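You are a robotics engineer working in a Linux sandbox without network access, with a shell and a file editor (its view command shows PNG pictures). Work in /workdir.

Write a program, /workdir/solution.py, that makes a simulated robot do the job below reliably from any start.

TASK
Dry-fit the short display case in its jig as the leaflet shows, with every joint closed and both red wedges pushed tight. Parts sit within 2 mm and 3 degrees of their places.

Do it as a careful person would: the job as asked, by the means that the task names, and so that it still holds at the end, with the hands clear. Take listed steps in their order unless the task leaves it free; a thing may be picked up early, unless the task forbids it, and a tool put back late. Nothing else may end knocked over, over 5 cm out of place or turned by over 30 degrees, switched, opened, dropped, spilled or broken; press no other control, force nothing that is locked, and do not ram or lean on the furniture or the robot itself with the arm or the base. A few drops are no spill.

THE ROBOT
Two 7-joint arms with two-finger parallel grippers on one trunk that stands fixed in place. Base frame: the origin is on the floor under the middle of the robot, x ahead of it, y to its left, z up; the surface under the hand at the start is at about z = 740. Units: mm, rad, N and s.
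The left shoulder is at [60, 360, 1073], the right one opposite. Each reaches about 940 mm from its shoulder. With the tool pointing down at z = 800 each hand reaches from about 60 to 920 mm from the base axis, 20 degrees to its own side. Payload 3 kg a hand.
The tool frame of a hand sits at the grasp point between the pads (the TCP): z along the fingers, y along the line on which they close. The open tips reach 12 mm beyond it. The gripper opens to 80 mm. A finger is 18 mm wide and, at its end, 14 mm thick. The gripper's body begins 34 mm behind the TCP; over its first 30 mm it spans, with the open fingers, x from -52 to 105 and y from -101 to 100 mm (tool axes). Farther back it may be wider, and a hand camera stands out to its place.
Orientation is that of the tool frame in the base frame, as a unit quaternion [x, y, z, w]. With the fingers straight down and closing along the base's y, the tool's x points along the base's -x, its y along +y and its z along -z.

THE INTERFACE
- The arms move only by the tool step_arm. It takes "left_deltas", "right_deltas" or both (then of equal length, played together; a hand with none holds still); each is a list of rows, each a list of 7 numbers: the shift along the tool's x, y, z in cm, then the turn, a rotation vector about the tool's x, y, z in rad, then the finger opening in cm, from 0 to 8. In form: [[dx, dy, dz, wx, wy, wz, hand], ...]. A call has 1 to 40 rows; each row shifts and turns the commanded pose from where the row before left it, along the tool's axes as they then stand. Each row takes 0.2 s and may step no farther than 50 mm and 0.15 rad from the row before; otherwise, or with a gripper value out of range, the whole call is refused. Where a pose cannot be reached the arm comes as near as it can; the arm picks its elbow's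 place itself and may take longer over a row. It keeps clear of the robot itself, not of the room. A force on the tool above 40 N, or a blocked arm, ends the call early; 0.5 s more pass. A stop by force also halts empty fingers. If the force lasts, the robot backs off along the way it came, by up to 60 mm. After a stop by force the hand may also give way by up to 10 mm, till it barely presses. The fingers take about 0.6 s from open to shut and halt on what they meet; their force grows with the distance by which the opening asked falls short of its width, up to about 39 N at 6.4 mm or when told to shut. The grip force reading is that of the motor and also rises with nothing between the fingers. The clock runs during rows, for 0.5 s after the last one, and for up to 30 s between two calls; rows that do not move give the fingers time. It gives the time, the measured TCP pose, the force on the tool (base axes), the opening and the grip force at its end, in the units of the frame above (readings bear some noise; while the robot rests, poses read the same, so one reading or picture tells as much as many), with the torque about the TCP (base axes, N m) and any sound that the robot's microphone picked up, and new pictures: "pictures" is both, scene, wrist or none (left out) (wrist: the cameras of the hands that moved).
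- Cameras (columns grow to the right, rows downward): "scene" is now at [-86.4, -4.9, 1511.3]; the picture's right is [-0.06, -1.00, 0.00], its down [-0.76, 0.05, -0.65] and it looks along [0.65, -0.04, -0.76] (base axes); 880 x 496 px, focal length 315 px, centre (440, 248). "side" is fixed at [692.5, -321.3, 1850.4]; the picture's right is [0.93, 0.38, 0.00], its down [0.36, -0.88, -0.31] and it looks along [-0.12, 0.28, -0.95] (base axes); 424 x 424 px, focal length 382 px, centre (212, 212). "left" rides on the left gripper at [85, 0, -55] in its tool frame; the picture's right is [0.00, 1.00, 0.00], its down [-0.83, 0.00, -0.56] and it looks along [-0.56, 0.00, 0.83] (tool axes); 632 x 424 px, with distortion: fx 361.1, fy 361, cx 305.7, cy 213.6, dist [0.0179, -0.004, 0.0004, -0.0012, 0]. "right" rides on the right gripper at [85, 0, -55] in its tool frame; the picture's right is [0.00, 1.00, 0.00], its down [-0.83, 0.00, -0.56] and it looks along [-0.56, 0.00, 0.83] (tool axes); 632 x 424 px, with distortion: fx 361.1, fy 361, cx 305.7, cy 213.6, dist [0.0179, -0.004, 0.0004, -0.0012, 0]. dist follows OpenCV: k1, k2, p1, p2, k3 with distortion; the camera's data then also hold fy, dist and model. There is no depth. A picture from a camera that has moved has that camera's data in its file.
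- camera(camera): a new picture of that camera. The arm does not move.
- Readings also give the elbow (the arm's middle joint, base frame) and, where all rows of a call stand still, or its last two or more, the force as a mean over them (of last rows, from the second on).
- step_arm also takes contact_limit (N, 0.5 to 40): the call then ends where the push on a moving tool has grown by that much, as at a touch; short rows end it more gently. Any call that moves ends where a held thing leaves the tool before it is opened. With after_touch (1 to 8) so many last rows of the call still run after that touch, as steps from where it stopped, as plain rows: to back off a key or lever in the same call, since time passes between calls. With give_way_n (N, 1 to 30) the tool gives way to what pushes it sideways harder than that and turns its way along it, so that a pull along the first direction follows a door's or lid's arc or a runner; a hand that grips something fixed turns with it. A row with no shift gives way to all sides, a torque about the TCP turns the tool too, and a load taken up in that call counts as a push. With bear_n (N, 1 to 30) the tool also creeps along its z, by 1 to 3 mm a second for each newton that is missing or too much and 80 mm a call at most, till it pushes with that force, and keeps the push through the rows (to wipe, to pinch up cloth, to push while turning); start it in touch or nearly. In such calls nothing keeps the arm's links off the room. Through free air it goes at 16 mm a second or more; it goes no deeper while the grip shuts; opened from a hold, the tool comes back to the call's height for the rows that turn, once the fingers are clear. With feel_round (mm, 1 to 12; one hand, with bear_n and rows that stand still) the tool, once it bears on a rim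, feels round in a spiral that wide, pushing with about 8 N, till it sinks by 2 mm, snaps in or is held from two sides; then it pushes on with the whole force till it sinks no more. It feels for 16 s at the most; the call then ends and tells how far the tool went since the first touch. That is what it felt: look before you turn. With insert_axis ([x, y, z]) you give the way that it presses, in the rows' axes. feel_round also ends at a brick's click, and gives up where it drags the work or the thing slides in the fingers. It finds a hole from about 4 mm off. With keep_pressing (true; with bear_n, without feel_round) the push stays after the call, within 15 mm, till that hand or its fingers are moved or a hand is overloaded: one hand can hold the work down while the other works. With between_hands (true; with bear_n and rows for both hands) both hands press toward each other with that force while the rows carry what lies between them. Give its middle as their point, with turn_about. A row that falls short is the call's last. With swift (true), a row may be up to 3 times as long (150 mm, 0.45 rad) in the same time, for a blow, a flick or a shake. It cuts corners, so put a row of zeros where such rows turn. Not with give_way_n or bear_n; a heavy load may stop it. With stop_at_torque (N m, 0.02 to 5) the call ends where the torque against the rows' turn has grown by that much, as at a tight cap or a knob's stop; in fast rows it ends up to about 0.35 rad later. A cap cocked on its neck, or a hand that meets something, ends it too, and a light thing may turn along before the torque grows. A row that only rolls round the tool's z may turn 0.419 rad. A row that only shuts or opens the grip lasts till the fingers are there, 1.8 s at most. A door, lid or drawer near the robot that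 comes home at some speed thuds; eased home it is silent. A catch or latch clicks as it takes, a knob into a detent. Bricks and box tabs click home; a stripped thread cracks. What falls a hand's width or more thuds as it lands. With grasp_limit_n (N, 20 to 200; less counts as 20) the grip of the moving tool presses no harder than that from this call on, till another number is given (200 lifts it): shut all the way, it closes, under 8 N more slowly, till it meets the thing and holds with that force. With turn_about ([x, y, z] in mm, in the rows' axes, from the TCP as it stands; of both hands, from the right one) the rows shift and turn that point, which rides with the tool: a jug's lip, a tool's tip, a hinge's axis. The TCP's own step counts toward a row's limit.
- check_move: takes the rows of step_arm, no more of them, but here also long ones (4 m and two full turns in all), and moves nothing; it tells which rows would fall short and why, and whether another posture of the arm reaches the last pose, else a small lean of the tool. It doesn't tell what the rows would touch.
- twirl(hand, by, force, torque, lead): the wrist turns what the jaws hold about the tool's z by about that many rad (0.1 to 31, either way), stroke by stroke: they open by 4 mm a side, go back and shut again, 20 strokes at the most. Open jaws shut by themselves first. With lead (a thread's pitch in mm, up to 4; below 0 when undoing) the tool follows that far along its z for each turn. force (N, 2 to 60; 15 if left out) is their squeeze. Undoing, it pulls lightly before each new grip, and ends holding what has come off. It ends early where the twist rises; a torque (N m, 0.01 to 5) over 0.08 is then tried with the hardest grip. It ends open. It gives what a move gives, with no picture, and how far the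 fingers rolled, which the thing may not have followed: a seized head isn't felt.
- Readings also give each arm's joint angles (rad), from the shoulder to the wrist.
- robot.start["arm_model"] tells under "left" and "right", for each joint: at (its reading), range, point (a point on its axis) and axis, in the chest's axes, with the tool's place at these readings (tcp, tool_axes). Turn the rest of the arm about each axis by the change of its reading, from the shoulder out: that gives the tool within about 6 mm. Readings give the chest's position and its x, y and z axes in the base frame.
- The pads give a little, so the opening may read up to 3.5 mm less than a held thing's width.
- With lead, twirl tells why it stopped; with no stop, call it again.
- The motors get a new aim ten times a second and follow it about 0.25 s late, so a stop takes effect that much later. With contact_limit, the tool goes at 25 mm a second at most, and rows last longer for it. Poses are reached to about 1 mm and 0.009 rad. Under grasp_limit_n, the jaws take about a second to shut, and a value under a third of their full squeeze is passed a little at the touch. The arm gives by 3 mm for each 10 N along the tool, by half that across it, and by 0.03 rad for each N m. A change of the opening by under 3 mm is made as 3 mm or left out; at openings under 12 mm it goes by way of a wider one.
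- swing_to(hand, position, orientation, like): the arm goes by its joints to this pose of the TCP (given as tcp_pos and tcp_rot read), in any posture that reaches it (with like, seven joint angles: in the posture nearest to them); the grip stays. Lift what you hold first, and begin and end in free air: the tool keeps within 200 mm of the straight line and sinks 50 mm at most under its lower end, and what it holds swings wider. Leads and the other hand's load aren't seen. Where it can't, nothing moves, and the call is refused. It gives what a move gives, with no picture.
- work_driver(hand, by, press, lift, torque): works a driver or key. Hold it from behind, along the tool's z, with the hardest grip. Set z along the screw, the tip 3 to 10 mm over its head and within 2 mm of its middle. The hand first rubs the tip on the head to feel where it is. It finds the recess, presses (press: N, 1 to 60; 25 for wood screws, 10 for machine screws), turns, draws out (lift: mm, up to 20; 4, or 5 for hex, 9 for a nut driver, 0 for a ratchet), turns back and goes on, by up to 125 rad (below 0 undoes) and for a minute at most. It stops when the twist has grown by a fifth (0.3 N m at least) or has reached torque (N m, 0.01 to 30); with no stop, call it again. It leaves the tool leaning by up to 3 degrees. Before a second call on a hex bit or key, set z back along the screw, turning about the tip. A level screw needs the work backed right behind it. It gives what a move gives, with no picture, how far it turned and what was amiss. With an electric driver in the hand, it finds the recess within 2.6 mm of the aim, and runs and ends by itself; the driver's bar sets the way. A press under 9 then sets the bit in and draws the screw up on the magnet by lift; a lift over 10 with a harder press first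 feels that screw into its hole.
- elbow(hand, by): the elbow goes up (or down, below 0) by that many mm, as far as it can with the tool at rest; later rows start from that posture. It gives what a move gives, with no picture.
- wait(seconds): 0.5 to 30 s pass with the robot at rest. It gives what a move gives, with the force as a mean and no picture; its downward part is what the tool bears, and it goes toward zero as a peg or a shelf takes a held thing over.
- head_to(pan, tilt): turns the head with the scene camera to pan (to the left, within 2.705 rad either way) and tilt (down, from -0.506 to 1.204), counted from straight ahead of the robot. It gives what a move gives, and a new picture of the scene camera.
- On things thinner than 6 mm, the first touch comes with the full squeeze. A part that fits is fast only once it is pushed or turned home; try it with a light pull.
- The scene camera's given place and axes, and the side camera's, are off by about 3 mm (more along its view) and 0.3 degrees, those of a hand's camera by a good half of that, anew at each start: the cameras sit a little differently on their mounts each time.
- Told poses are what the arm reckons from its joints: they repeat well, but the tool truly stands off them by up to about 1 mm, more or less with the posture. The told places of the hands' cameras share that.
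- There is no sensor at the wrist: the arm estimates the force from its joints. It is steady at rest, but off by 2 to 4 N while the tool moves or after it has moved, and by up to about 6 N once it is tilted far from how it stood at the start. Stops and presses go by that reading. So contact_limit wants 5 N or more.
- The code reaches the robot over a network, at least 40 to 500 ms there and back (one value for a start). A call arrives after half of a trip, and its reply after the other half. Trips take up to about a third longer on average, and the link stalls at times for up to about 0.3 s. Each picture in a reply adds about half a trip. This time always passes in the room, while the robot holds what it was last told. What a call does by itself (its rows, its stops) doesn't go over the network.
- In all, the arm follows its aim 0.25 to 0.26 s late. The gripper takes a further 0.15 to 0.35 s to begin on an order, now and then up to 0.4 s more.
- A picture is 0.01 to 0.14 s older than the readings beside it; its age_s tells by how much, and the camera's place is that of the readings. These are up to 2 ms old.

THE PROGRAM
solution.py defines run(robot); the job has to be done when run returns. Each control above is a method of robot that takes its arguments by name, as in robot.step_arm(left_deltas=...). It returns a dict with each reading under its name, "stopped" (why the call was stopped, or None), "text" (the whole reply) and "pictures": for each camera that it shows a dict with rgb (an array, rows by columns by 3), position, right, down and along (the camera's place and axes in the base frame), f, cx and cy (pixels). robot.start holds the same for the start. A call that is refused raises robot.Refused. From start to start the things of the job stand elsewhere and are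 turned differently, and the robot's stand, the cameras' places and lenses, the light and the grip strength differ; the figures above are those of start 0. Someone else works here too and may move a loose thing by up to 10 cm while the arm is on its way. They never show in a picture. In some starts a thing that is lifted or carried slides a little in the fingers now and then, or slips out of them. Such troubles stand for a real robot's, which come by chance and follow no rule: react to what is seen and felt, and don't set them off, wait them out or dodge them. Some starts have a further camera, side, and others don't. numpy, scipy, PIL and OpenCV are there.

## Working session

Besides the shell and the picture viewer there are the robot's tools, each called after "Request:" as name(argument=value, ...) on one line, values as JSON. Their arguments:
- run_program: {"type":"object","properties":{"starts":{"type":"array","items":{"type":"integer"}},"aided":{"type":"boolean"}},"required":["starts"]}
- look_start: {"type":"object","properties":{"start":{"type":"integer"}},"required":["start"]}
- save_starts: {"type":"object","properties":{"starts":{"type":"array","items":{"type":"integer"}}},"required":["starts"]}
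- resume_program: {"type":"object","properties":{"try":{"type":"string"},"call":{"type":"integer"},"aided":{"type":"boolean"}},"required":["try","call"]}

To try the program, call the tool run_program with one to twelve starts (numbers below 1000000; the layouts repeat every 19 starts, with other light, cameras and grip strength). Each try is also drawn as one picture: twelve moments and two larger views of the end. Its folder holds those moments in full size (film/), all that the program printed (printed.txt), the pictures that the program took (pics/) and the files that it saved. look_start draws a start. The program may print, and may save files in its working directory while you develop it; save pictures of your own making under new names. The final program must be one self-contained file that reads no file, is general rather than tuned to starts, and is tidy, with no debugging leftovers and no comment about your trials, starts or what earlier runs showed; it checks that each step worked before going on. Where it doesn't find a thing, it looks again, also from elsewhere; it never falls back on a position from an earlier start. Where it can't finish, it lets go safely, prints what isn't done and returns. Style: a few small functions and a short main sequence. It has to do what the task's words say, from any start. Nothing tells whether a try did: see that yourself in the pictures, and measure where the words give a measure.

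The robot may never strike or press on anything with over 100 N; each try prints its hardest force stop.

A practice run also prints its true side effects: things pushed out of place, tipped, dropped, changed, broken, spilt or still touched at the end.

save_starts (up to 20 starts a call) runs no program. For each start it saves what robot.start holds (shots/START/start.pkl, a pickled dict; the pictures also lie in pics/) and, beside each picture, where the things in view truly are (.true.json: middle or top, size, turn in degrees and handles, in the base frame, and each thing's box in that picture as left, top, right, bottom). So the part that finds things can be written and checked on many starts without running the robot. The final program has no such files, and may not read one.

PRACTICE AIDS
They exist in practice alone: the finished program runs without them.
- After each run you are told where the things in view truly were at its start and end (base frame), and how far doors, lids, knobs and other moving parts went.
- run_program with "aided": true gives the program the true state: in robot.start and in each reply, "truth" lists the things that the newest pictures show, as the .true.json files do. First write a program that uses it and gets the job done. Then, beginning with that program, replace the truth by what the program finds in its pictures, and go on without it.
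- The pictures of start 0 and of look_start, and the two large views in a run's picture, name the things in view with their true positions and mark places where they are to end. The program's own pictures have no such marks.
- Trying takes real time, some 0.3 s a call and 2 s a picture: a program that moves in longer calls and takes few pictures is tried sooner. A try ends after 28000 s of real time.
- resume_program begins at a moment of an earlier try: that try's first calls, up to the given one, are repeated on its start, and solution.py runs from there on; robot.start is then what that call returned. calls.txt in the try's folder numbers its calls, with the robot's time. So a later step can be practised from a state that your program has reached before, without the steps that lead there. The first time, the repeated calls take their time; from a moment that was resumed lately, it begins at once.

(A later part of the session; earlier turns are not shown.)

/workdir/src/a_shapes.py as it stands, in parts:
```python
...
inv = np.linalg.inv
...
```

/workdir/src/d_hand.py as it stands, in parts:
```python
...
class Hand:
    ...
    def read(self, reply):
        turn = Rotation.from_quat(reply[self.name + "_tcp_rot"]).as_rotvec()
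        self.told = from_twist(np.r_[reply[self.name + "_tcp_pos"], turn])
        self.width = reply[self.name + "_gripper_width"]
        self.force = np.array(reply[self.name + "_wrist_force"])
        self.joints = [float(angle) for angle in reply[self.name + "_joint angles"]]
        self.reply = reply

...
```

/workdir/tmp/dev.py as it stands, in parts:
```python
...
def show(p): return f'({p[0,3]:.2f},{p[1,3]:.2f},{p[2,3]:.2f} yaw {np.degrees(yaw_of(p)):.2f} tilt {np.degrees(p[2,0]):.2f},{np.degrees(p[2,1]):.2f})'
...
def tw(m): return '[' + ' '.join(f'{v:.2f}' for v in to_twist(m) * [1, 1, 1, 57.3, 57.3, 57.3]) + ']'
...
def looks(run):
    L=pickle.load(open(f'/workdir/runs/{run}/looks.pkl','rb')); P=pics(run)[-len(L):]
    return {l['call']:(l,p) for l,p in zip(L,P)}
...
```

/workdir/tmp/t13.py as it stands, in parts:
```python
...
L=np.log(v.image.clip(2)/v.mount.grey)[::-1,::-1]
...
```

Request:
run_program(starts=[20,21,22,23,24,25,26,27,28,29,30,31])

```text
start 20: the program ran to its end; ended at 1731 s after 697 calls; force stops 0; side effects: none; picture: runs/023_start20/film.png
truly, at the start (base frame, mm): grooved cherry side middle [695.0, 129.0, 766.0], turned -81.0 degrees; grooved cherry side middle [735.0, -269.0, 766.0], turned -84.0 degrees; cherry end piece middle [515.0, 284.0, 766.0], turned 95.0 degrees; red wedge middle [389.0, -248.0, 752.0], turned 90.0 degrees; cherry end piece middle [466.0, -155.0, 766.0], turned -89.0 degrees; red wedge middle [619.0, -307.0, 752.0], turned 99.0 degrees; walnut back board middle [513.0, 540.0, 759.0], turned -97.0 degrees; walnut back board middle [504.0, 462.0, 759.0], turned -97.0 degrees; walnut back board middle [495.0, 385.0, 759.0], turned -97.0 degrees; walnut back board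 middle [687.0, 520.0, 759.0], turned -97.0 degrees; walnut back board middle [678.0, 442.0, 759.0], turned -97.0 degrees; walnut back board middle [669.0, 365.0, 759.0], turned -97.0 degrees; short maple divider middle [508.0, -213.0, 769.0], turned -91.0 degrees; short maple divider middle [507.0, -243.0, 769.0], turned -91.0 degrees; short maple divider middle [507.0, -273.0, 769.0], turned -91.0 degrees; short maple divider middle [507.0, -303.0, 769.0], turned -91.0 degrees
truly, at the end (base frame, mm): grooved cherry side middle [612.0, 60.0, 778.0], turned -90.0 degrees; grooved cherry side middle [735.0, -269.0, 766.0], turned -84.0 degrees; cherry end piece middle [540.0, 212.0, 778.0], turned 90.0 degrees; red wedge middle [389.0, -248.0, 752.0], turned 90.0 degrees; cherry end piece middle [466.0, -155.0, 766.0], turned -89.0 degrees; red wedge middle [619.0, -307.0, 752.0], turned 99.0 degrees; walnut back board middle [541.0, 37.0, 761.0], turned -90.0 degrees; walnut back board middle [541.0, 133.0, 761.0], turned -90.0 degrees; walnut back board middle [508.0, 286.0, 743.0], turned -95.0 degrees; walnut back board middle [541.0, -10.0, 761.0], turned -90.0 degrees; walnut back board middle [541.0, 85.0, 761.0], turned -90.0 degrees; walnut back board middle [541.0, 181.0, 761.0], turned -90.0 degrees; short maple divider middle [508.0, -213.0, 769.0], turned -91.0 degrees; short maple divider middle [507.0, -243.0, 769.0], turned -91.0 degrees; short maple divider middle [507.0, -273.0, 769.0], turned -91.0 degrees; short maple divider middle [507.0, -303.0, 769.0], turned -91.0 degrees
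0: dropped on purpose.
0: a side was not found.
2: dropped on purpose.
7: the board cannot be gripped.
7: the board cannot be gripped.
7: the board cannot be gripped.
7: the board cannot be gripped.
7: the board cannot be gripped.
7: the board cannot be gripped.
7: the board cannot be gripped.
7: the board cannot be gripped.
Not done: the boards, the right end, the near side, the wedges, the dividers

start 21: the program ran to its end; ended at 1539 s after 561 calls; force stops 0; side effects: none; picture: runs/023_start21/film.png
truly, at the start (base frame, mm): grooved cherry side middle [792.0, 79.0, 766.0], turned -89.0 degrees; grooved cherry side middle [841.0, 48.0, 766.0], turned 92.0 degrees; cherry end piece middle [703.0, 310.0, 766.0], turned 74.0 degrees; red wedge middle [911.0, -172.0, 752.0], turned -53.0 degrees; cherry end piece middle [645.0, -189.0, 766.0], turned -87.0 degrees; red wedge middle [719.0, -397.0, 752.0], turned 123.0 degrees; walnut back board middle [584.0, 552.0, 759.0], turned -92.0 degrees; walnut back board middle [582.0, 474.0, 759.0], turned -92.0 degrees; walnut back board middle [579.0, 396.0, 759.0], turned -92.0 degrees; walnut back board middle [759.0, 546.0, 759.0], turned -92.0 degrees; walnut back board middle [757.0, 468.0, 759.0], turned -92.0 degrees; walnut back board middle [754.0, 390.0, 759.0], turned -92.0 degrees; short maple divider middle [537.0, -233.0, 769.0], turned -91.0 degrees; short maple divider middle [536.0, -263.0, 769.0], turned -91.0 degrees; short maple divider middle [536.0, -293.0, 769.0], turned -91.0 degrees; short maple divider middle [535.0, -323.0, 769.0], turned -91.0 degrees
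truly, at the end (base frame, mm): grooved cherry side middle [712.0, 59.0, 778.0], turned -90.0 degrees; grooved cherry side middle [841.0, 48.0, 766.0], turned 92.0 degrees; cherry end piece middle [773.0, 9.0, 766.0], turned 172.0 degrees; red wedge middle [911.0, -172.0, 752.0], turned -53.0 degrees; cherry end piece middle [650.0, 52.0, 766.0], turned 12.0 degrees; red wedge middle [719.0, -397.0, 752.0], turned 123.0 degrees; walnut back board middle [584.0, 552.0, 759.0], turned -92.0 degrees; walnut back board middle [582.0, 474.0, 759.0], turned -92.0 degrees; walnut back board middle [579.0, 396.0, 759.0], turned -92.0 degrees; walnut back board middle [759.0, 546.0, 759.0], turned -92.0 degrees; walnut back board middle [757.0, 468.0, 759.0], turned -92.0 degrees; walnut back board middle [754.0, 390.0, 759.0], turned -92.0 degrees; short maple divider middle [537.0, -233.0, 769.0], turned -91.0 degrees; short maple divider middle [536.0, -263.0, 769.0], turned -91.0 degrees; short maple divider middle [536.0, -293.0, 769.0], turned -91.0 degrees; short maple divider middle [535.0, -323.0, 769.0], turned -91.0 degrees
1: dropped on purpose.
1: the end does not go into its joint.
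1: a part slipped out of the left hand.
1: a part slipped out of the left hand.
1: a part slipped out of the left hand.
1: a end was not found.
1: a end was not found.
1: a end was not found.
Not done: the left end, the boards, the right end, the near side, the wedges, the dividers

start 22: the program ran to its end; ended at 2394 s after 917 calls; force stops 0; side effects: none; picture: runs/023_start22/film.png
truly, at the start (base frame, mm): grooved cherry side middle [676.0, 80.0, 766.0], turned 98.0 degrees; grooved cherry side middle [759.0, 163.0, 766.0], turned 96.0 degrees; cherry end piece middle [601.0, 347.0, 766.0], turned -114.0 degrees; red wedge middle [765.0, -160.0, 752.0], turned -29.0 degrees; cherry end piece middle [509.0, -118.0, 766.0], turned -85.0 degrees; red wedge middle [678.0, -279.0, 752.0], turned 32.0 degrees; walnut back board middle [493.0, 597.0, 759.0], turned -82.0 degrees; walnut back board middle [503.0, 519.0, 759.0], turned -82.0 degrees; walnut back board middle [514.0, 442.0, 759.0], turned -82.0 degrees; walnut back board middle [667.0, 620.0, 759.0], turned -82.0 degrees; walnut back board middle [677.0, 543.0, 759.0], turned -82.0 degrees; walnut back board middle [687.0, 465.0, 759.0], turned -82.0 degrees; short maple divider middle [521.0, -177.0, 769.0], turned -80.0 degrees; short maple divider middle [526.0, -206.0, 769.0], turned -80.0 degrees; short maple divider middle [531.0, -236.0, 769.0], turned -80.0 degrees; short maple divider middle [536.0, -265.0, 769.0], turned -80.0 degrees
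truly, at the end (base frame, mm): grooved cherry side middle [468.0, 110.0, 778.0], turned 90.0 degrees; grooved cherry side middle [612.0, 110.0, 778.0], turned -90.0 degrees; cherry end piece middle [540.0, -42.0, 778.0], turned -90.0 degrees; red wedge middle [769.0, -109.0, 752.0], turned -9.0 degrees; cherry end piece middle [540.0, 262.0, 778.0], turned 90.0 degrees; red wedge middle [442.0, 64.0, 778.0], turned -90.0 degrees; walnut back board middle [540.0, 87.0, 761.0], turned -90.0 degrees; walnut back board middle [539.0, -8.0, 761.0], turned -90.0 degrees; walnut back board middle [540.0, 230.0, 761.0], turned -90.0 degrees; walnut back board middle [539.0, 39.0, 761.0], turned -90.0 degrees; walnut back board middle [540.0, 135.0, 761.0], turned -90.0 degrees; walnut back board middle [540.0, 182.0, 761.0], turned -90.0 degrees; short maple divider middle [521.0, -177.0, 769.0], turned -80.0 degrees; short maple divider middle [526.0, -206.0, 769.0], turned -80.0 degrees; short maple divider middle [531.0, -236.0, 769.0], turned -80.0 degrees; short maple divider middle [536.0, -265.0, 769.0], turned -80.0 degrees
4: dropped on purpose.
4: a board was not found.
4: a board was not found.
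4: a board was not found.
4: a board was not found.
10: the fingers met something on their way to the wedge.
10: dropped on purpose.
10: the wedge cannot be gripped.
10: the wedge cannot be gripped.
10: the wedge cannot be gripped.
10: the wedge cannot be gripped.
10: the wedge cannot be gripped.
10: the wedge cannot be gripped.
Not done: the wedges, the dividers

start 23: the program ran to its end; ended at 1730 s after 645 calls; force stops 0; side effects: none; picture: runs/023_start23/film.png
truly, at the start (base frame, mm): grooved cherry side middle [683.0, 18.0, 766.0], turned -88.0 degrees; grooved cherry side middle [738.0, 110.0, 766.0], turned 84.0 degrees; cherry end piece middle [458.0, 245.0, 766.0], turned 97.0 degrees; red wedge middle [787.0, -302.0, 752.0], turned -100.0 degrees; cherry end piece middle [545.0, -228.0, 766.0], turned -90.0 degrees; red wedge middle [684.0, -226.0, 752.0], turned 66.0 degrees; walnut back board middle [535.0, 499.0, 759.0], turned -94.0 degrees; walnut back board middle [530.0, 421.0, 759.0], turned -94.0 degrees; walnut back board middle [524.0, 343.0, 759.0], turned -94.0 degrees; walnut back board middle [710.0, 487.0, 759.0], turned -94.0 degrees; walnut back board middle [704.0, 409.0, 759.0], turned -94.0 degrees; walnut back board middle [699.0, 331.0, 759.0], turned -94.0 degrees; short maple divider middle [550.0, -294.0, 769.0], turned -106.0 degrees; short maple divider middle [542.0, -323.0, 769.0], turned -106.0 degrees; short maple divider middle [534.0, -352.0, 769.0], turned -106.0 degrees; short maple divider middle [526.0, -381.0, 769.0], turned -106.0 degrees
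truly, at the end (base frame, mm): grooved cherry side middle [612.0, 11.0, 778.0], turned -90.0 degrees; grooved cherry side middle [738.0, 110.0, 766.0], turned 84.0 degrees; cherry end piece middle [540.0, 163.0, 778.0], turned 90.0 degrees; red wedge middle [787.0, -302.0, 752.0], turned -100.0 degrees; cherry end piece middle [545.0, -228.0, 766.0], turned -90.0 degrees; red wedge middle [684.0, -226.0, 752.0], turned 66.0 degrees; walnut back board middle [535.0, 499.0, 759.0], turned -94.0 degrees; walnut back board middle [530.0, 421.0, 759.0], turned -94.0 degrees; walnut back board middle [526.0, 96.0, 761.0], turned -90.0 degrees; walnut back board middle [710.0, 487.0, 759.0], turned -94.0 degrees; walnut back board middle [704.0, 409.0, 759.0], turned -94.0 degrees; walnut back board middle [699.0, 331.0, 759.0], turned -94.0 degrees; short maple divider middle [550.0, -294.0, 769.0], turned -106.0 degrees; short maple divider middle [542.0, -323.0, 769.0], turned -106.0 degrees; short maple divider middle [534.0, -352.0, 769.0], turned -106.0 degrees; short maple divider middle [526.0, -381.0, 769.0], turned -106.0 degrees
1: the end does not go into its joint.
2: dropped on purpose.
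2: a board was not found.
2: a board was not found.
2: a board was not found.
2: a board was not found.
2: a board was not found.
2: a board was not found.
2: a board was not found.
Not done: the boards, the right end, the near side, the wedges, the dividers

start 24: the program ran to its end; ended at 2571 s after 882 calls; force stops 0; side effects: none; picture: runs/023_start24/film.png
truly, at the start (base frame, mm): grooved cherry side middle [722.0, 77.0, 766.0], turned -89.0 degrees; grooved cherry side middle [791.0, 166.0, 766.0], turned 103.0 degrees; cherry end piece middle [632.0, 290.0, 766.0], turned 94.0 degrees; red wedge middle [807.0, -120.0, 752.0], turned 72.0 degrees; cherry end piece middle [798.0, -352.0, 766.0], turned -86.0 degrees; red wedge middle [729.0, -251.0, 752.0], turned 116.0 degrees; walnut back board middle [511.0, 539.0, 759.0], turned -91.0 degrees; walnut back board middle [510.0, 461.0, 759.0], turned -91.0 degrees; walnut back board middle [509.0, 383.0, 759.0], turned -91.0 degrees; walnut back board middle [686.0, 536.0, 759.0], turned -91.0 degrees; walnut back board middle [685.0, 458.0, 759.0], turned -91.0 degrees; walnut back board middle [684.0, 380.0, 759.0], turned -91.0 degrees; short maple divider middle [565.0, -224.0, 769.0], turned -107.0 degrees; short maple divider middle [557.0, -253.0, 769.0], turned -107.0 degrees; short maple divider middle [548.0, -281.0, 769.0], turned -107.0 degrees; short maple divider middle [540.0, -310.0, 769.0], turned -107.0 degrees
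truly, at the end (base frame, mm): grooved cherry side middle [662.0, 57.0, 778.0], turned -90.0 degrees; grooved cherry side middle [791.0, 166.0, 766.0], turned 103.0 degrees; cherry end piece middle [567.0, 289.0, 766.0], turned 90.0 degrees; red wedge middle [807.0, -120.0, 752.0], turned 72.0 degrees; cherry end piece middle [798.0, -352.0, 766.0], turned -86.0 degrees; red wedge middle [729.0, -251.0, 752.0], turned 116.0 degrees; walnut back board middle [511.0, 539.0, 759.0], turned -91.0 degrees; walnut back board middle [510.0, 461.0, 759.0], turned -91.0 degrees; walnut back board middle [509.0, 383.0, 759.0], turned -91.0 degrees; walnut back board middle [686.0, 536.0, 759.0], turned -91.0 degrees; walnut back board middle [685.0, 458.0, 759.0], turned -91.0 degrees; walnut back board middle [684.0, 380.0, 759.0], turned -91.0 degrees; short maple divider middle [565.0, -224.0, 769.0], turned -107.0 degrees; short maple divider middle [557.0, -253.0, 769.0], turned -107.0 degrees; short maple divider middle [548.0, -281.0, 769.0], turned -107.0 degrees; short maple divider middle [540.0, -310.0, 769.0], turned -107.0 degrees
0: the side did not come down where it should.
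0: a side was not found.
0: dropped on purpose.
0: the side did not come down where it should.
0: a side was not found.
0: a side was not found.
1: the end does not go into its joint.
1: a end was not found.
1: a end was not found.
1: a end was not found.
1: a end was not found.
1: the end does not go into its joint.
1: a end was not found.
1: a end was not found.
Not done: the left end, the boards, the right end, the near side, the wedges, the dividers

start 25: the program ran to its end; ended at 1667 s after 693 calls; force stops 0; side effects: none; picture: runs/023_start25/film.png
truly, at the start (base frame, mm): grooved cherry side middle [692.0, 134.0, 766.0], turned -82.0 degrees; grooved cherry side middle [761.0, 40.0, 766.0], turned -88.0 degrees; cherry end piece middle [630.0, 677.0, 766.0], turned 100.0 degrees; red wedge middle [659.0, -105.0, 752.0], turned 33.0 degrees; cherry end piece middle [511.0, -152.0, 766.0], turned -103.0 degrees; red wedge middle [766.0, -238.0, 752.0], turned 7.0 degrees; walnut back board middle [548.0, 528.0, 759.0], turned -84.0 degrees; walnut back board middle [556.0, 450.0, 759.0], turned -84.0 degrees; walnut back board middle [565.0, 373.0, 759.0], turned -84.0 degrees; walnut back board middle [722.0, 547.0, 759.0], turned -84.0 degrees; walnut back board middle [730.0, 469.0, 759.0], turned -84.0 degrees; walnut back board middle [739.0, 392.0, 759.0], turned -84.0 degrees; short maple divider middle [561.0, -225.0, 769.0], turned -80.0 degrees; short maple divider middle [566.0, -254.0, 769.0], turned -80.0 degrees; short maple divider middle [571.0, -284.0, 769.0], turned -80.0 degrees; short maple divider middle [576.0, -313.0, 769.0], turned -80.0 degrees
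truly, at the end (base frame, mm): grooved cherry side middle [612.0, 111.0, 778.0], turned -90.0 degrees; grooved cherry side middle [761.0, 40.0, 766.0], turned -88.0 degrees; cherry end piece middle [630.0, 677.0, 766.0], turned 100.0 degrees; red wedge middle [659.0, -105.0, 752.0], turned 33.0 degrees; cherry end piece middle [540.0, 263.0, 778.0], turned 90.0 degrees; red wedge middle [766.0, -238.0, 752.0], turned 7.0 degrees; walnut back board middle [541.0, 88.0, 761.0], turned -90.0 degrees; walnut back board middle [541.0, 231.0, 761.0], turned -90.0 degrees; walnut back board middle [523.0, -8.0, 764.0], turned 87.0 degrees; walnut back board middle [541.0, 40.0, 761.0], turned -90.0 degrees; walnut back board middle [541.0, 135.0, 761.0], turned -90.0 degrees; walnut back board middle [541.0, 183.0, 761.0], turned -90.0 degrees; short maple divider middle [561.0, -225.0, 769.0], turned -80.0 degrees; short maple divider middle [566.0, -254.0, 769.0], turned -80.0 degrees; short maple divider middle [571.0, -284.0, 769.0], turned -80.0 degrees; short maple divider middle [576.0, -313.0, 769.0], turned -80.0 degrees
1: dropped on purpose.
7: dropped on purpose.
7: a board was not found.
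7: a board was not found.
7: a board was not found.
7: a board was not found.
7: a board was not found.
7: a board was not found.
7: a board was not found.
Not done: the boards, the right end, the near side, the wedges, the dividers

start 26: the program ran to its end; ended at 1168 s after 464 calls; force stops 0; side effects: none; picture: runs/023_start26/film.png
truly, at the start (base frame, mm): grooved cherry side middle [630.0, 100.0, 766.0], turned -87.0 degrees; grooved cherry side middle [692.0, 68.0, 766.0], turned 93.0 degrees; cherry end piece middle [472.0, 344.0, 766.0], turned 85.0 degrees; red wedge middle [635.0, -169.0, 752.0], turned 29.0 degrees; cherry end piece middle [562.0, -369.0, 766.0], turned -177.0 degrees; red wedge middle [727.0, -297.0, 752.0], turned 142.0 degrees; walnut back board middle [503.0, 584.0, 759.0], turned -83.0 degrees; walnut back board middle [513.0, 506.0, 759.0], turned -83.0 degrees; walnut back board middle [523.0, 429.0, 759.0], turned -83.0 degrees; walnut back board middle [677.0, 605.0, 759.0], turned -83.0 degrees; walnut back board middle [687.0, 528.0, 759.0], turned -83.0 degrees; walnut back board middle [696.0, 451.0, 759.0], turned -83.0 degrees; short maple divider middle [435.0, -142.0, 769.0], turned -83.0 degrees; short maple divider middle [439.0, -172.0, 769.0], turned -83.0 degrees; short maple divider middle [443.0, -202.0, 769.0], turned -83.0 degrees; short maple divider middle [447.0, -232.0, 769.0], turned -83.0 degrees
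truly, at the end (base frame, mm): grooved cherry side middle [562.0, 111.0, 778.0], turned -90.0 degrees; grooved cherry side middle [692.0, 68.0, 766.0], turned 93.0 degrees; cherry end piece middle [490.0, 263.0, 778.0], turned 90.0 degrees; red wedge middle [635.0, -169.0, 752.0], turned 29.0 degrees; cherry end piece middle [562.0, -369.0, 766.0], turned -177.0 degrees; red wedge middle [727.0, -297.0, 752.0], turned 142.0 degrees; walnut back board middle [503.0, 584.0, 759.0], turned -83.0 degrees; walnut back board middle [475.0, 216.0, 767.0], turned -89.0 degrees; walnut back board middle [491.0, 230.0, 761.0], turned -90.0 degrees; walnut back board middle [677.0, 605.0, 759.0], turned -83.0 degrees; walnut back board middle [687.0, 528.0, 759.0], turned -83.0 degrees; walnut back board middle [696.0, 451.0, 759.0], turned -83.0 degrees; short maple divider middle [435.0, -142.0, 769.0], turned -83.0 degrees; short maple divider middle [439.0, -172.0, 769.0], turned -83.0 degrees; short maple divider middle [443.0, -202.0, 769.0], turned -83.0 degrees; short maple divider middle [447.0, -232.0, 769.0], turned -83.0 degrees
3: dropped on purpose.
3: the board cannot be gripped.
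3: a board was not found.
3: the board cannot be gripped.
3: the board cannot be gripped.
3: a board was not found.
3: the board cannot be gripped.
3: the board cannot be gripped.
Not done: the boards, the right end, the near side, the wedges, the dividers

start 27: the program ran to its end; ended at 977 s after 341 calls; force stops 0; side effects: none; picture: runs/023_start27/film.png
truly, at the start (base frame, mm): grooved cherry side middle [644.0, 87.0, 766.0], turned -89.0 degrees; grooved cherry side middle [681.0, 140.0, 766.0], turned 91.0 degrees; cherry end piece middle [519.0, 656.0, 766.0], turned -81.0 degrees; red wedge middle [730.0, -168.0, 752.0], turned -129.0 degrees; cherry end piece middle [473.0, -150.0, 766.0], turned -95.0 degrees; red wedge middle [597.0, -408.0, 752.0], turned -25.0 degrees; walnut back board middle [495.0, 541.0, 759.0], turned -90.0 degrees; walnut back board middle [495.0, 463.0, 759.0], turned -90.0 degrees; walnut back board middle [496.0, 385.0, 759.0], turned -90.0 degrees; walnut back board middle [670.0, 542.0, 759.0], turned -90.0 degrees; walnut back board middle [670.0, 464.0, 759.0], turned -90.0 degrees; walnut back board middle [671.0, 386.0, 759.0], turned -90.0 degrees; short maple divider middle [450.0, -224.0, 769.0], turned -89.0 degrees; short maple divider middle [450.0, -254.0, 769.0], turned -89.0 degrees; short maple divider middle [451.0, -284.0, 769.0], turned -89.0 degrees; short maple divider middle [451.0, -314.0, 769.0], turned -89.0 degrees
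truly, at the end (base frame, mm): grooved cherry side middle [625.0, 91.0, 748.0], turned -92.0 degrees; grooved cherry side middle [681.0, 140.0, 766.0], turned 91.0 degrees; cherry end piece middle [519.0, 656.0, 766.0], turned -81.0 degrees; red wedge middle [730.0, -168.0, 752.0], turned -129.0 degrees; cherry end piece middle [473.0, -150.0, 766.0], turned -95.0 degrees; red wedge middle [597.0, -408.0, 752.0], turned -25.0 degrees; walnut back board middle [495.0, 541.0, 759.0], turned -90.0 degrees; walnut back board middle [495.0, 463.0, 759.0], turned -90.0 degrees; walnut back board middle [496.0, 385.0, 759.0], turned -90.0 degrees; walnut back board middle [670.0, 542.0, 759.0], turned -90.0 degrees; walnut back board middle [670.0, 464.0, 759.0], turned -90.0 degrees; walnut back board middle [671.0, 386.0, 759.0], turned -90.0 degrees; short maple divider middle [450.0, -224.0, 769.0], turned -89.0 degrees; short maple divider middle [450.0, -254.0, 769.0], turned -89.0 degrees; short maple divider middle [451.0, -284.0, 769.0], turned -89.0 degrees; short maple divider middle [451.0, -314.0, 769.0], turned -89.0 degrees
0: dropped on purpose.
0: the side cannot be gripped.
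0: the side cannot be gripped.
0: the side cannot be gripped.
0: the side cannot be gripped.
0: the side cannot be gripped.
0: the side cannot be gripped.
0: the side cannot be gripped.
Not done: the far side, the left end, the boards, the right end, the near side, the wedges, the dividers

start 28: the program ran to its end; ended at 1311 s after 520 calls; force stops 0; side effects: none; picture: runs/023_start28/film.png
truly, at the start (base frame, mm): grooved cherry side middle [781.0, -5.0, 766.0], turned -90.0 degrees; grooved cherry side middle [836.0, -123.0, 766.0], turned 88.0 degrees; cherry end piece middle [885.0, 276.0, 766.0], turned -7.0 degrees; red wedge middle [717.0, -292.0, 752.0], turned -90.0 degrees; cherry end piece middle [560.0, -219.0, 766.0], turned -100.0 degrees; red wedge middle [747.0, -461.0, 752.0], turned -173.0 degrees; walnut back board middle [561.0, 505.0, 759.0], turned -91.0 degrees; walnut back board middle [560.0, 427.0, 759.0], turned -91.0 degrees; walnut back board middle [559.0, 349.0, 759.0], turned -91.0 degrees; walnut back board middle [736.0, 502.0, 759.0], turned -91.0 degrees; walnut back board middle [735.0, 424.0, 759.0], turned -91.0 degrees; walnut back board middle [734.0, 346.0, 759.0], turned -91.0 degrees; short maple divider middle [593.0, -274.0, 769.0], turned -86.0 degrees; short maple divider middle [595.0, -304.0, 769.0], turned -86.0 degrees; short maple divider middle [598.0, -334.0, 769.0], turned -86.0 degrees; short maple divider middle [600.0, -364.0, 769.0], turned -86.0 degrees
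truly, at the end (base frame, mm): grooved cherry side middle [712.0, 11.0, 778.0], turned -90.0 degrees; grooved cherry side middle [836.0, -123.0, 766.0], turned 88.0 degrees; cherry end piece middle [885.0, 276.0, 766.0], turned -7.0 degrees; red wedge middle [717.0, -292.0, 752.0], turned -90.0 degrees; cherry end piece middle [640.0, 163.0, 778.0], turned 90.0 degrees; red wedge middle [747.0, -461.0, 752.0], turned -173.0 degrees; walnut back board middle [561.0, 505.0, 759.0], turned -91.0 degrees; walnut back board middle [560.0, 427.0, 759.0], turned -91.0 degrees; walnut back board middle [641.0, 131.0, 761.0], turned -90.0 degrees; walnut back board middle [736.0, 502.0, 759.0], turned -91.0 degrees; walnut back board middle [735.0, 424.0, 759.0], turned -91.0 degrees; walnut back board middle [669.0, 204.0, 762.0], turned -89.0 degrees; short maple divider middle [593.0, -274.0, 769.0], turned -86.0 degrees; short maple divider middle [595.0, -304.0, 769.0], turned -86.0 degrees; short maple divider middle [598.0, -334.0, 769.0], turned -86.0 degrees; short maple divider middle [600.0, -364.0, 769.0], turned -86.0 degrees
1: dropped on purpose.
3: dropped on purpose.
3: the board cannot be gripped.
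3: the board cannot be gripped.
3: the board cannot be gripped.
3: the board cannot be gripped.
3: the board cannot be gripped.
3: the board cannot be gripped.
3: the board cannot be gripped.
Not done: the boards, the right end, the near side, the wedges, the dividers

start 29: the program ran to its end; ended at 1293 s after 540 calls; force stops 0; side effects: none; picture: runs/023_start29/film.png
truly, at the start (base frame, mm): grooved cherry side middle [723.0, 131.0, 766.0], turned -92.0 degrees; grooved cherry side middle [794.0, 125.0, 766.0], turned 96.0 degrees; cherry end piece middle [583.0, 338.0, 766.0], turned 87.0 degrees; red wedge middle [736.0, -197.0, 752.0], turned 3.0 degrees; cherry end piece middle [535.0, -109.0, 766.0], turned -87.0 degrees; red wedge middle [666.0, -377.0, 752.0], turned 28.0 degrees; walnut back board middle [529.0, 610.0, 759.0], turned -103.0 degrees; walnut back board middle [512.0, 534.0, 759.0], turned -103.0 degrees; walnut back board middle [494.0, 458.0, 759.0], turned -103.0 degrees; walnut back board middle [700.0, 571.0, 759.0], turned -103.0 degrees; walnut back board middle [682.0, 495.0, 759.0], turned -103.0 degrees; walnut back board middle [665.0, 419.0, 759.0], turned -103.0 degrees; short maple divider middle [510.0, -168.0, 769.0], turned -82.0 degrees; short maple divider middle [514.0, -198.0, 769.0], turned -82.0 degrees; short maple divider middle [518.0, -228.0, 769.0], turned -82.0 degrees; short maple divider middle [522.0, -257.0, 769.0], turned -82.0 degrees
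truly, at the end (base frame, mm): grooved cherry side middle [662.0, 111.0, 778.0], turned -90.0 degrees; grooved cherry side middle [794.0, 125.0, 766.0], turned 96.0 degrees; cherry end piece middle [590.0, 263.0, 778.0], turned 90.0 degrees; red wedge middle [736.0, -197.0, 752.0], turned 3.0 degrees; cherry end piece middle [535.0, -109.0, 766.0], turned -87.0 degrees; red wedge middle [666.0, -377.0, 752.0], turned 28.0 degrees; walnut back board middle [529.0, 610.0, 759.0], turned -103.0 degrees; walnut back board middle [571.0, 85.0, 761.0], turned -90.0 degrees; walnut back board middle [591.0, 183.0, 761.0], turned -90.0 degrees; walnut back board middle [700.0, 571.0, 759.0], turned -103.0 degrees; walnut back board middle [591.0, 135.0, 761.0], turned -90.0 degrees; walnut back board middle [591.0, 230.0, 761.0], turned -90.0 degrees; short maple divider middle [510.0, -168.0, 769.0], turned -82.0 degrees; short maple divider middle [514.0, -198.0, 769.0], turned -82.0 degrees; short maple divider middle [518.0, -228.0, 769.0], turned -82.0 degrees; short maple divider middle [522.0, -257.0, 769.0], turned -82.0 degrees
5: dropped on purpose.
5: a board was not found.
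5: a board was not found.
5: a board was not found.
5: a board was not found.
5: a board was not found.
5: a board was not found.
5: a board was not found.
Not done: the boards, the right end, the near side, the wedges, the dividers

start 30: the program ran to its end; ended at 1336 s after 392 calls; force stops 0; side effects: none; picture: runs/023_start30/film.png
truly, at the start (base frame, mm): grooved cherry side middle [830.0, -116.0, 766.0], turned -97.0 degrees; grooved cherry side middle [765.0, 82.0, 766.0], turned 91.0 degrees; cherry end piece middle [506.0, 284.0, 766.0], turned 92.0 degrees; red wedge middle [742.0, -181.0, 752.0], turned -73.0 degrees; cherry end piece middle [544.0, -181.0, 766.0], turned -96.0 degrees; red wedge middle [694.0, -332.0, 752.0], turned 19.0 degrees; walnut back board middle [586.0, 514.0, 759.0], turned -79.0 degrees; walnut back board middle [601.0, 438.0, 759.0], turned -79.0 degrees; walnut back board middle [616.0, 361.0, 759.0], turned -79.0 degrees; walnut back board middle [758.0, 548.0, 759.0], turned -79.0 degrees; walnut back board middle [773.0, 471.0, 759.0], turned -79.0 degrees; walnut back board middle [788.0, 395.0, 759.0], turned -79.0 degrees; short maple divider middle [537.0, -265.0, 769.0], turned -82.0 degrees; short maple divider middle [541.0, -295.0, 769.0], turned -82.0 degrees; short maple divider middle [546.0, -324.0, 769.0], turned -82.0 degrees; short maple divider middle [550.0, -354.0, 769.0], turned -82.0 degrees
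truly, at the end (base frame, mm): grooved cherry side middle [659.0, 56.0, 778.0], turned -90.0 degrees; grooved cherry side middle [765.0, 82.0, 766.0], turned 91.0 degrees; cherry end piece middle [506.0, 284.0, 766.0], turned 92.0 degrees; red wedge middle [742.0, -181.0, 752.0], turned -73.0 degrees; cherry end piece middle [544.0, -181.0, 766.0], turned -96.0 degrees; red wedge middle [694.0, -332.0, 752.0], turned 19.0 degrees; walnut back board middle [586.0, 514.0, 759.0], turned -79.0 degrees; walnut back board middle [601.0, 438.0, 759.0], turned -79.0 degrees; walnut back board middle [616.0, 361.0, 759.0], turned -79.0 degrees; walnut back board middle [758.0, 548.0, 759.0], turned -79.0 degrees; walnut back board middle [773.0, 471.0, 759.0], turned -79.0 degrees; walnut back board middle [788.0, 395.0, 759.0], turned -79.0 degrees; short maple divider middle [537.0, -265.0, 769.0], turned -82.0 degrees; short maple divider middle [541.0, -295.0, 769.0], turned -82.0 degrees; short maple divider middle [546.0, -324.0, 769.0], turned -82.0 degrees; short maple divider middle [550.0, -354.0, 769.0], turned -82.0 degrees
0: dropped on purpose.
0: the side cannot be gripped.
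0: the side cannot be gripped.
0: the side cannot be gripped.
0: the side cannot be gripped.
0: the side cannot be gripped.
0: the side is no longer where it was.
0: the side cannot be gripped.
Not done: the far side, the left end, the boards, the right end, the near side, the wedges, the dividers

start 31: the program ran to its end; ended at 1436 s after 553 calls; force stops 0; side effects: none; picture: runs/023_start31/film.png
truly, at the start (base frame, mm): grooved cherry side middle [786.0, 100.0, 766.0], turned 81.0 degrees; grooved cherry side middle [856.0, 368.0, 766.0], turned -91.0 degrees; cherry end piece middle [624.0, 347.0, 766.0], turned 89.0 degrees; red wedge middle [825.0, -157.0, 752.0], turned -14.0 degrees; cherry end piece middle [853.0, -268.0, 766.0], turned -139.0 degrees; red wedge middle [526.0, -252.0, 752.0], turned -149.0 degrees; walnut back board middle [569.0, 571.0, 759.0], turned -93.0 degrees; walnut back board middle [565.0, 493.0, 759.0], turned -93.0 degrees; walnut back board middle [561.0, 415.0, 759.0], turned -93.0 degrees; walnut back board middle [743.0, 563.0, 759.0], turned -93.0 degrees; walnut back board middle [740.0, 485.0, 759.0], turned -93.0 degrees; walnut back board middle [736.0, 407.0, 759.0], turned -93.0 degrees; short maple divider middle [667.0, -123.0, 769.0], turned -90.0 degrees; short maple divider middle [667.0, -153.0, 769.0], turned -90.0 degrees; short maple divider middle [667.0, -183.0, 769.0], turned -90.0 degrees; short maple divider middle [667.0, -213.0, 769.0], turned -90.0 degrees
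truly, at the end (base frame, mm): grooved cherry side middle [786.0, 100.0, 766.0], turned 81.0 degrees; grooved cherry side middle [712.0, 111.0, 778.0], turned -90.0 degrees; cherry end piece middle [640.0, 263.0, 778.0], turned 90.0 degrees; red wedge middle [825.0, -157.0, 752.0], turned -14.0 degrees; cherry end piece middle [853.0, -268.0, 766.0], turned -139.0 degrees; red wedge middle [526.0, -252.0, 752.0], turned -149.0 degrees; walnut back board middle [569.0, 571.0, 759.0], turned -93.0 degrees; walnut back board middle [641.0, 135.0, 761.0], turned -90.0 degrees; walnut back board middle [641.0, 231.0, 761.0], turned -90.0 degrees; walnut back board middle [743.0, 563.0, 759.0], turned -93.0 degrees; walnut back board middle [621.0, 86.0, 761.0], turned -89.0 degrees; walnut back board middle [641.0, 183.0, 761.0], turned -90.0 degrees; short maple divider middle [667.0, -123.0, 769.0], turned -90.0 degrees; short maple divider middle [667.0, -153.0, 769.0], turned -90.0 degrees; short maple divider middle [667.0, -183.0, 769.0], turned -90.0 degrees; short maple divider middle [667.0, -213.0, 769.0], turned -90.0 degrees
5: dropped on purpose.
5: a board was not found.
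5: a board was not found.
5: a board was not found.
5: a board was not found.
5: a board was not found.
5: a board was not found.
5: a board was not found.
Not done: the boards, the right end, the near side, the wedges, the dividers
```

```bash
cd /workdir; sed -n 1,32p runs/023_start24/log.txt | cut -c1-165; echo; grep -B14 -m1 "does not go into" runs/023_start23/log.txt | cut -c1-165;  echo; grep -B16 -m1 "does not go into" runs/023_start21/log.txt | cut -c1-165
```

```text
c39   seek side [724.32  63.43]
c51   fallen side (721.28,74.07,742.48 yaw -89.28 tilt 0.01,0.17) 0.71
c51 == 0 the far side t = 138.1
c53 sight side left 5 (f0 x0 z43 p0 t0 o26 yaw -89) (719.82,75.44,742.27 yaw -89.28 tilt -0.13,0.19) 0.94 moved [-1.39 -1.44 -0.20 0.02 0.14 -0.00]
c57   gripped 15.9 [ 0.8 -1.3  1.6] [0.06 -0.29 0.07 0.02 0.03 0.23]
c60 anchor [0.14 0.03 0.24 -0.00 0.01 0.00]
c60   gauge 0.82 [-0.50 -2.18 0.15 -0.11 0.01 0.03] (-0.58,-2.10,43.08 yaw 0.03 tilt -0.02,-0.11)
c60   slid? 0.82 [-0.50 -2.18 0.15 -0.11 0.01 0.03]
c61   STOP stopped in row 9 (left hand): the force on the tool changed by as much as was asked; the commanded pose now li [ 0.8 -0.7  1.2] [663.9  55.  825.2]
c61   lead False [-0.24 -0.44 25.76] -0.05 -0.04 0.14] [ 0.8 -0.7  1.2]
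c62   STOP stopped in row 6 (left hand): the force on the tool changed by as much as was asked; the commanded pose now li [ 1.1 -1.5  1.9] [663.7  54.9 825.2]
c62   lead False [-0.44 -0.54 32.26] -0.05 -0.04 0.14] [ 1.1 -1.5  1.9]
c62 TROUBLE the side did not come down where it should [('side', '(661.52,54.46,781.89 yaw -89.87 tilt 0.02,-0.05)', 15.9)]
c62 put aside side (736.52,54.46,740.00 yaw -89.87 tilt 0.00,0.00)
c64   gauge 0.97 [-0.36 -0.25 0.59 -0.17 -0.04 0.05] (-0.97,-2.22,43.68 yaw 0.08 tilt -0.06,-0.28)
c65   lead True [-0.22  0.12 -0.11] 0.12 -0.06 -0.05] [ 1.  -0.4  0.4]
c66   lead True [ 0.48 -0.18  3.89] 0.12 -0.06 -0.05] [-1.   0.8  6.8]
c93   seek side [726.28  53.46]
c106   fallen side (737.83,53.50,740.88 yaw -89.97 tilt 0.02,0.10) 0.63
c106   seek side [732.19  72.41]
c119   fallen side (739.51,54.09,743.20 yaw -89.98 tilt 0.07,0.30) 0.67
c119 TROUBLE a side was not found []
c145   seek side [738.91  43.86]
c158   fallen side (733.59,46.81,806.47 yaw -89.96 tilt 1.39,14.98) 0.42
c158   seek side [742.55  59.4 ]
c171   fallen side (739.07,54.68,743.82 yaw -89.98 tilt 0.04,0.02) 0.76
c171 == 0 the far side t = 500.5
c173 sight side left 5 (f0 x0 z43 p0 t0 o26 yaw -90) (736.75,54.88,743.64 yaw -89.96 tilt 0.04,0.04) 0.87 moved [-0.20 -2.33 -0.18 0.02 -0.00 0.02]
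c177   gripped 15.9 [-0.1  0.2  1.1] [-0.11 -0.21 0.04 0.04 0.21 -0.12]
c179 TROUBLE dropped on purpose [('side', '(662.60,55.28,816.54 yaw -90.40 tilt 0.04,-0.00)', 20.7)]
c206   seek side [733.79  59.26]
c218   unwind left [ 1.89  0.8  -2.45  2.6   0.5   1.25 -0.9 ]

c72     steer [-0.19 -0.47  0.8 ] [-2.6 -3.5  3.1]
c73   STOP stopped in row 10 (left hand): the force on the tool changed by as much as was asked; the commanded pose now l [-0.9 -1.2  1.8] [526.3 162.8 794.8]
c73   lead False [-4.66 -0.53  1.  ] -0.21 -0.03 0.03] [-0.9 -1.2  1.8]
c74     steer [0.41 0.13 0.7 ] [2.7 0.6 4.9]
c75     steer [0.31 0.23 0.6 ] [-1.3 -1.4  6.3]
c76     steer [ 0.01 -0.07  0.9 ] [-0.8 -0.2  6.4]
c77   STOP stopped in row 9 (left hand): the force on the tool changed by as much as was asked; the commanded pose now li [-3.7  0.   3.8] [526.5 162.3 794.6]
c77   lead False [-4.55 -0.24  0.8 ] -0.09 0.08 0.03] [-3.7  0.   3.8]
c78     steer [ 1.31 -0.87  0.7 ] [ 4.2 -2.2  4.6]
c79     steer [-0.69 -0.87  0.6 ] [-1.6 -2.2  7.5]
c80     steer [-0.49 -0.87  0.7 ] [-2.8 -2.9  4. ]
c81   STOP stopped in row 10 (left hand): the force on the tool changed by as much as was asked; the commanded pose now l [-1.  -0.9 -0.4] [526.4 162.8 794.5]
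c81   lead False [-4.73 -0.94  0.7 ] -0.09 0.20 0.03] [-1.  -0.9 -0.4]
c82   lead True [ 0.75 -0.42 -0.  ] -0.21 0.08 0.03] [ 2.2 -4.1 -0.8]
c82 TROUBLE the end does not go into its joint [('end', '(514.83,162.19,751.93 yaw 0.03 tilt -0.08,-0.22)', 15.8)]

c154     steer [-0.52 -0.84  0.84] [ 0.4 -2.4  3.9]
c155     steer [-0.82 -0.55  0.64] [-0.5 -2.1  4.1]
c156     steer [-1.02 -0.55  0.44] [-2.2 -3.2  4.9]
c157   STOP stopped in row 9 (left hand): the force on the tool changed by as much as was asked; the commanded pose now li [-2.1  1.2  1.5] [655.  213.5 795.3]
c157   lead False [-5.67 -0.6   0.84] -0.02 0.19 0.05] [-2.1  1.2  1.5]
c158     steer [0.38 0.26 0.54] [ 1.6 -2.3  4. ]
c159     steer [0.28 0.25 0.64] [-2.5 -1.   4.7]
c160     steer [-0.32  0.25  0.44] [-2.8 -1.8  4.9]
c161   STOP stopped in row 9 (left hand): the force on the tool changed by as much as was asked; the commanded pose now li [-4.6 -0.8  4.4] [654.9 213.3 795.1]
c161   lead False [-5.68 -0.1   0.58] -0.02 0.07 0.05] [-4.6 -0.8  4.4]
c162     steer [ 2.68 -0.94  0.64] [ 4.1 -6.9  4.4]
c163     steer [ 0.28 -0.95  0.44] [-3.9 -7.   5.6]
c164     steer [-0.12 -0.85  0.54] [-5.7 -6.7  6.1]
c165   STOP stopped in row 9 (left hand): the force on the tool changed by as much as was asked; the commanded pose now li [-4.6 -4.4  3.6] [655.  213.6 795.2]
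c165   lead False [-5.49 -0.94  0.62] -0.02 -0.04 -0.06] [-4.6 -4.4  3.6]
c166   lead True [ 1.8  -0.5  -0.44] -0.25 -0.16 -0.06] [ 2.4 -7.1  2.9]
c166 TROUBLE the end does not go into its joint [('end', '(615.20,213.54,751.59 yaw -0.03 tilt 0.16,-0.23)', 15.8)]
```

```bash
cd /workdir; sed -n 1,21p runs/023_start23/log.txt | cut -c1-165; sed -n '/does not go into/,/== 2/p' runs/023_start23/log.txt | cut -c1-165 | tail -24; echo;  grep -B24 -m1 "does not go into" runs/023_start21/log.txt | head -8| cut -c1-165; grep "measured side" runs/023_start21/log.txt | head -2
```

```text
c39 == 0 the far side t = 81.7
c41 sight side left 5 (f0 x0 z43 p0 t0 o26 yaw -88) (682.51,17.48,740.40 yaw -88.47 tilt 0.01,-0.00) 0.98 moved [0.00 -0.12 0.49 -0.00 0.00 0.05]
c45   gripped 15.8 [ 1.8 -1.2  1.2] [-0.30 0.18 0.10 0.32 0.02 0.07]
c48 anchor [0.23 -0.18 0.06 -0.00 0.02 0.01]
c48   gauge 1.0 [-0.01 -0.18 0.04 -0.07 0.00 0.00] (0.27,-0.13,42.94 yaw 0.00 tilt -0.02,-0.07)
c49   lead True [-0.15  0.26 -0.26] -0.01 -0.07 -0.10] [ 0.2 -0.4 -1. ]
c50   lead True [-0.11 -0.38  2.34] -0.09 0.01 -0.02] [-1.8  0.8  5.1]
c51     steer [-0.24  0.11  0.4 ] [-0.3 -1.1  1.1]
c52     steer [-1.84 -0.09  0.1 ] [-3.9 -0.1  2. ]
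c58   measured side (72.46,-1.52,-0.37 yaw -89.97 tilt 0.03,0.04) 0.87
c58 == 1 the left end t = 143.4
c60 sight end left 1 (f0 x0 z43 p0 t0 o26 yaw 7) (458.65,244.61,739.86 yaw 7.29 tilt -0.05,0.02) 0.96 moved [0.40 0.33 0.39 -0.03 0.03 0.02]
c64   gripped 15.8 [-1.1 -1.5  2. ] [0.24 -0.37 0.16 0.01 0.18 -0.05]
c67 anchor [0.45 -0.46 0.47 0.00 0.01 0.01]
c67   gauge 0.96 [-0.32 -0.09 0.03 0.10 0.02 -0.04] (-0.68,-0.16,42.87 yaw -0.04 tilt -0.16,0.10)
c68   lead True [ 0.25 -0.31  0.23] -0.32 0.08 0.14] [ 0.1  0.3 -0.4]
c69   lead True [ 0.65 -0.32  1.83] -0.21 0.08 0.14] [-1.2  1.2  5.6]
c70     steer [ 0.31 -0.47  1.  ] [ 1.5 -1.8  3.3]
c71     steer [-0.59 -0.47  0.8 ] [-1.  -2.7  3.5]
c72     steer [-0.19 -0.47  0.8 ] [-2.6 -3.5  3.1]
c73   STOP stopped in row 10 (left hand): the force on the tool changed by as much as was asked; the commanded pose now l [-0.9 -1.2  1.8] [526.3 162.8 794.8]
c164   unwind left [ 1.81  0.84 -2.4   2.6   0.56  1.28 -0.95]
c165   unwound [-0.46 -0.61 -0.    2.63 -0.    1.12 -0.46] [ 379.3  519.5 1079. ] None
c167 sight end right 2 (f0 x0 z43 p0 t0 o26 yaw 91) (674.72,-20.21,739.94 yaw 90.81 tilt -0.15,-0.17) 0.93 moved [-0.61 -0.03 0.00 0.02 0.04 -0.04]
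c171   gripped 15.8 [ 0.9 -0.4 -0.6] [-0.70 -0.23 -0.76 0.07 0.25 -0.09]
c174 anchor [0.21 -0.51 0.01 -0.01 0.01 0.03]
c174   gauge 0.95 [-0.53 0.23 0.35 0.00 -0.03 0.03] (-0.05,0.23,44.11 yaw 0.03 tilt -0.28,0.00)
c175   lead True [0.17 0.32 0.55] 0.01 -0.04 -0.17] [ 0.9 -0.9 -0.3]
c176   lead True [-0.01  0.63  1.95] -0.10 0.07 -0.28] [ 0.6 -0.9  2.1]
c177     steer [-0.26 -0.49  0.9 ] [-0.2 -3.1  0.2]
c178     steer [-0.16 -0.3   0.9 ] [-3.2 -4.9  0.1]
c179     steer [-0.26 -0.3   1.  ] [-2.3 -4.7  0.6]
c180   STOP stopped in row 11 (right hand): the force on the tool changed by as much as was asked; the commanded pose now  [-0.8 -3.8 -1.1] [526.6 162.4 795.5]
c180   lead False [-4.83 -0.58  0.8 ] -0.10 -0.04 -0.17] [-0.8 -3.8 -1.1]
c181     steer [0.54 0.2  0.9 ] [ 0.7 -2.7  1.3]
c182     steer [0.34 0.2  0.9 ] [-1.5 -3.9  1.3]
c183     steer [0.44 0.2  0.7 ] [-2.5 -2.6  4. ]
c184   STOP stopped in row 10 (right hand): the force on the tool changed by as much as was asked; the commanded pose now  [-0.8 -2.7 -0.8] [526.9 162.3 795.6]
c184   lead False [-4.44  0.11  0.9 ] 0.01 -0.16 -0.17] [-0.8 -2.7 -0.8]
c185   lead True [-2.34  0.01  0.8 ] -0.10 -0.16 -0.17] [-8.  -5.6  4.1]
c189 anchor [-0.30 -0.57 -0.02 -0.01 0.01 0.04]
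c192   push side 1 True -1.52 -> 0.42 of 4 [ -1.6 -10.    2.1] right
c197   measured side (72.32,0.57,-0.23 yaw -89.98 tilt 0.06,0.06) 0.89
c197   measured end (0.49,152.35,-0.23 yaw -0.16 tilt 0.13,-0.16) 0.9
c197 == 2 the boards t = 468.3

c139   lead True [-0.31  0.32 -0.67] 0.04 -0.14 -0.10] [-0.9 -0.7  0.3]
c140   lead True [-0.06 -0.24  1.97] 0.16 0.52 -0.10] [-2.7  0.1  4.3]
c144 sight end left 29 (f0 x30 z43 p0 t6 o28 yaw -177) (645.81,-187.38,740.49 yaw -177.23 tilt 0.04,0.04) 1.0 moved [-1.39 -0.48 0.34 -0.00 -0.00 0.11]
c148   gripped 15.8 [-1.7 -0.1  1.9] [0.24 -0.04 0.32 0.07 0.23 0.14]
c151 anchor [0.32 -0.03 -0.34 -0.00 0.00 0.01]
c151   gauge 0.95 [0.03 0.03 0.67 0.00 -0.04 0.02] (29.59,0.04,43.49 yaw 0.02 tilt -0.27,0.00)
c152   lead True [-1.   -0.03 -0.46] -0.02 -0.04 -0.06] [-0.9 -0.6  0.8]
c153   lead True [-0.86 -0.01  2.82] -0.14 0.30 -0.06] [-2.   0.   9.5]
c58   measured side (72.27,-1.57,-0.62 yaw -89.92 tilt -0.09,-0.11) 0.75
```

```bash
cd /workdir; export OMP_NUM_THREADS=1; python - <<'E'
exec(open('/workdir/tmp/dev.py').read())
for run in sorted(glob.glob('runs/023_*')):
    run=run[5:]; L=looks(run); l=L[max(L)][0]; M={}
    for c,(l,p) in L.items(): M[l['hand']]=l['mount']
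    print(run[4:],show(l['bodies'][0][1])[:32],*[tw(inv(M[h][0])@M[h][1]) for h in ('left','right')])
E
```

```text
start20 (539.81,59.75,752.04 yaw -0.02 t [0.24 -0.60 -5.52 -0.01 0.01 -0.07] [1.00 -1.41 -0.51 0.03 0.02 -0.13]
start21 (638.98,60.76,751.97 yaw 0.03 ti [-0.79 1.96 -0.79 -0.12 0.12 -0.05] [1.24 2.27 -0.55 -0.16 0.05 -0.12]
start22 (539.78,109.76,752.26 yaw 0.04 t [1.06 -0.09 0.51 -0.08 -0.24 0.23] [1.07 -0.74 3.55 -0.13 -0.21 0.29]
start23 (539.59,9.31,751.95 yaw 0.00 til [-1.65 0.68 -2.55 -0.09 0.01 -0.03] [1.30 0.21 -1.97 -0.11 0.37 0.10]
start24 (592.46,58.01,752.12 yaw -0.00 t [-1.77 0.19 -5.32 0.20 0.17 0.07] [-2.97 -0.96 2.43 -0.20 0.24 0.10]
start25 (539.08,110.35,752.20 yaw 0.03 t [0.35 -0.35 1.78 -0.07 0.01 0.03] [0.79 1.26 3.30 0.11 -0.02 0.04]
start26 (489.02,110.09,752.02 yaw -0.03  [-0.02 1.95 -1.96 0.00 -0.01 0.17] [0.63 1.87 0.97 -0.12 -0.10 -0.03]
start27 (489.73,110.30,752.06 yaw -0.02  [-0.01 2.37 -0.69 -0.19 0.05 -0.08] [2.07 0.45 0.24 0.18 0.07 -0.17]
start28 (639.69,10.22,752.10 yaw 0.01 ti [-0.17 0.38 0.66 -0.16 -0.11 0.02] [-0.35 -0.59 1.58 -0.00 0.06 -0.03]
start29 (589.64,110.16,752.10 yaw 0.07 t [0.96 0.39 0.47 0.05 -0.02 0.12] [1.05 0.39 1.53 0.14 0.03 0.03]
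start30 (588.33,59.72,751.63 yaw 0.04 ti [-0.70 1.14 -3.03 0.32 0.07 0.05] [1.01 1.69 2.92 -0.03 0.01 0.01]
start31 (639.40,109.92,751.99 yaw 0.03 t [0.61 0.93 -2.21 0.14 0.14 0.12] [0.77 -0.23 -0.86 0.11 -0.10 0.00]
```

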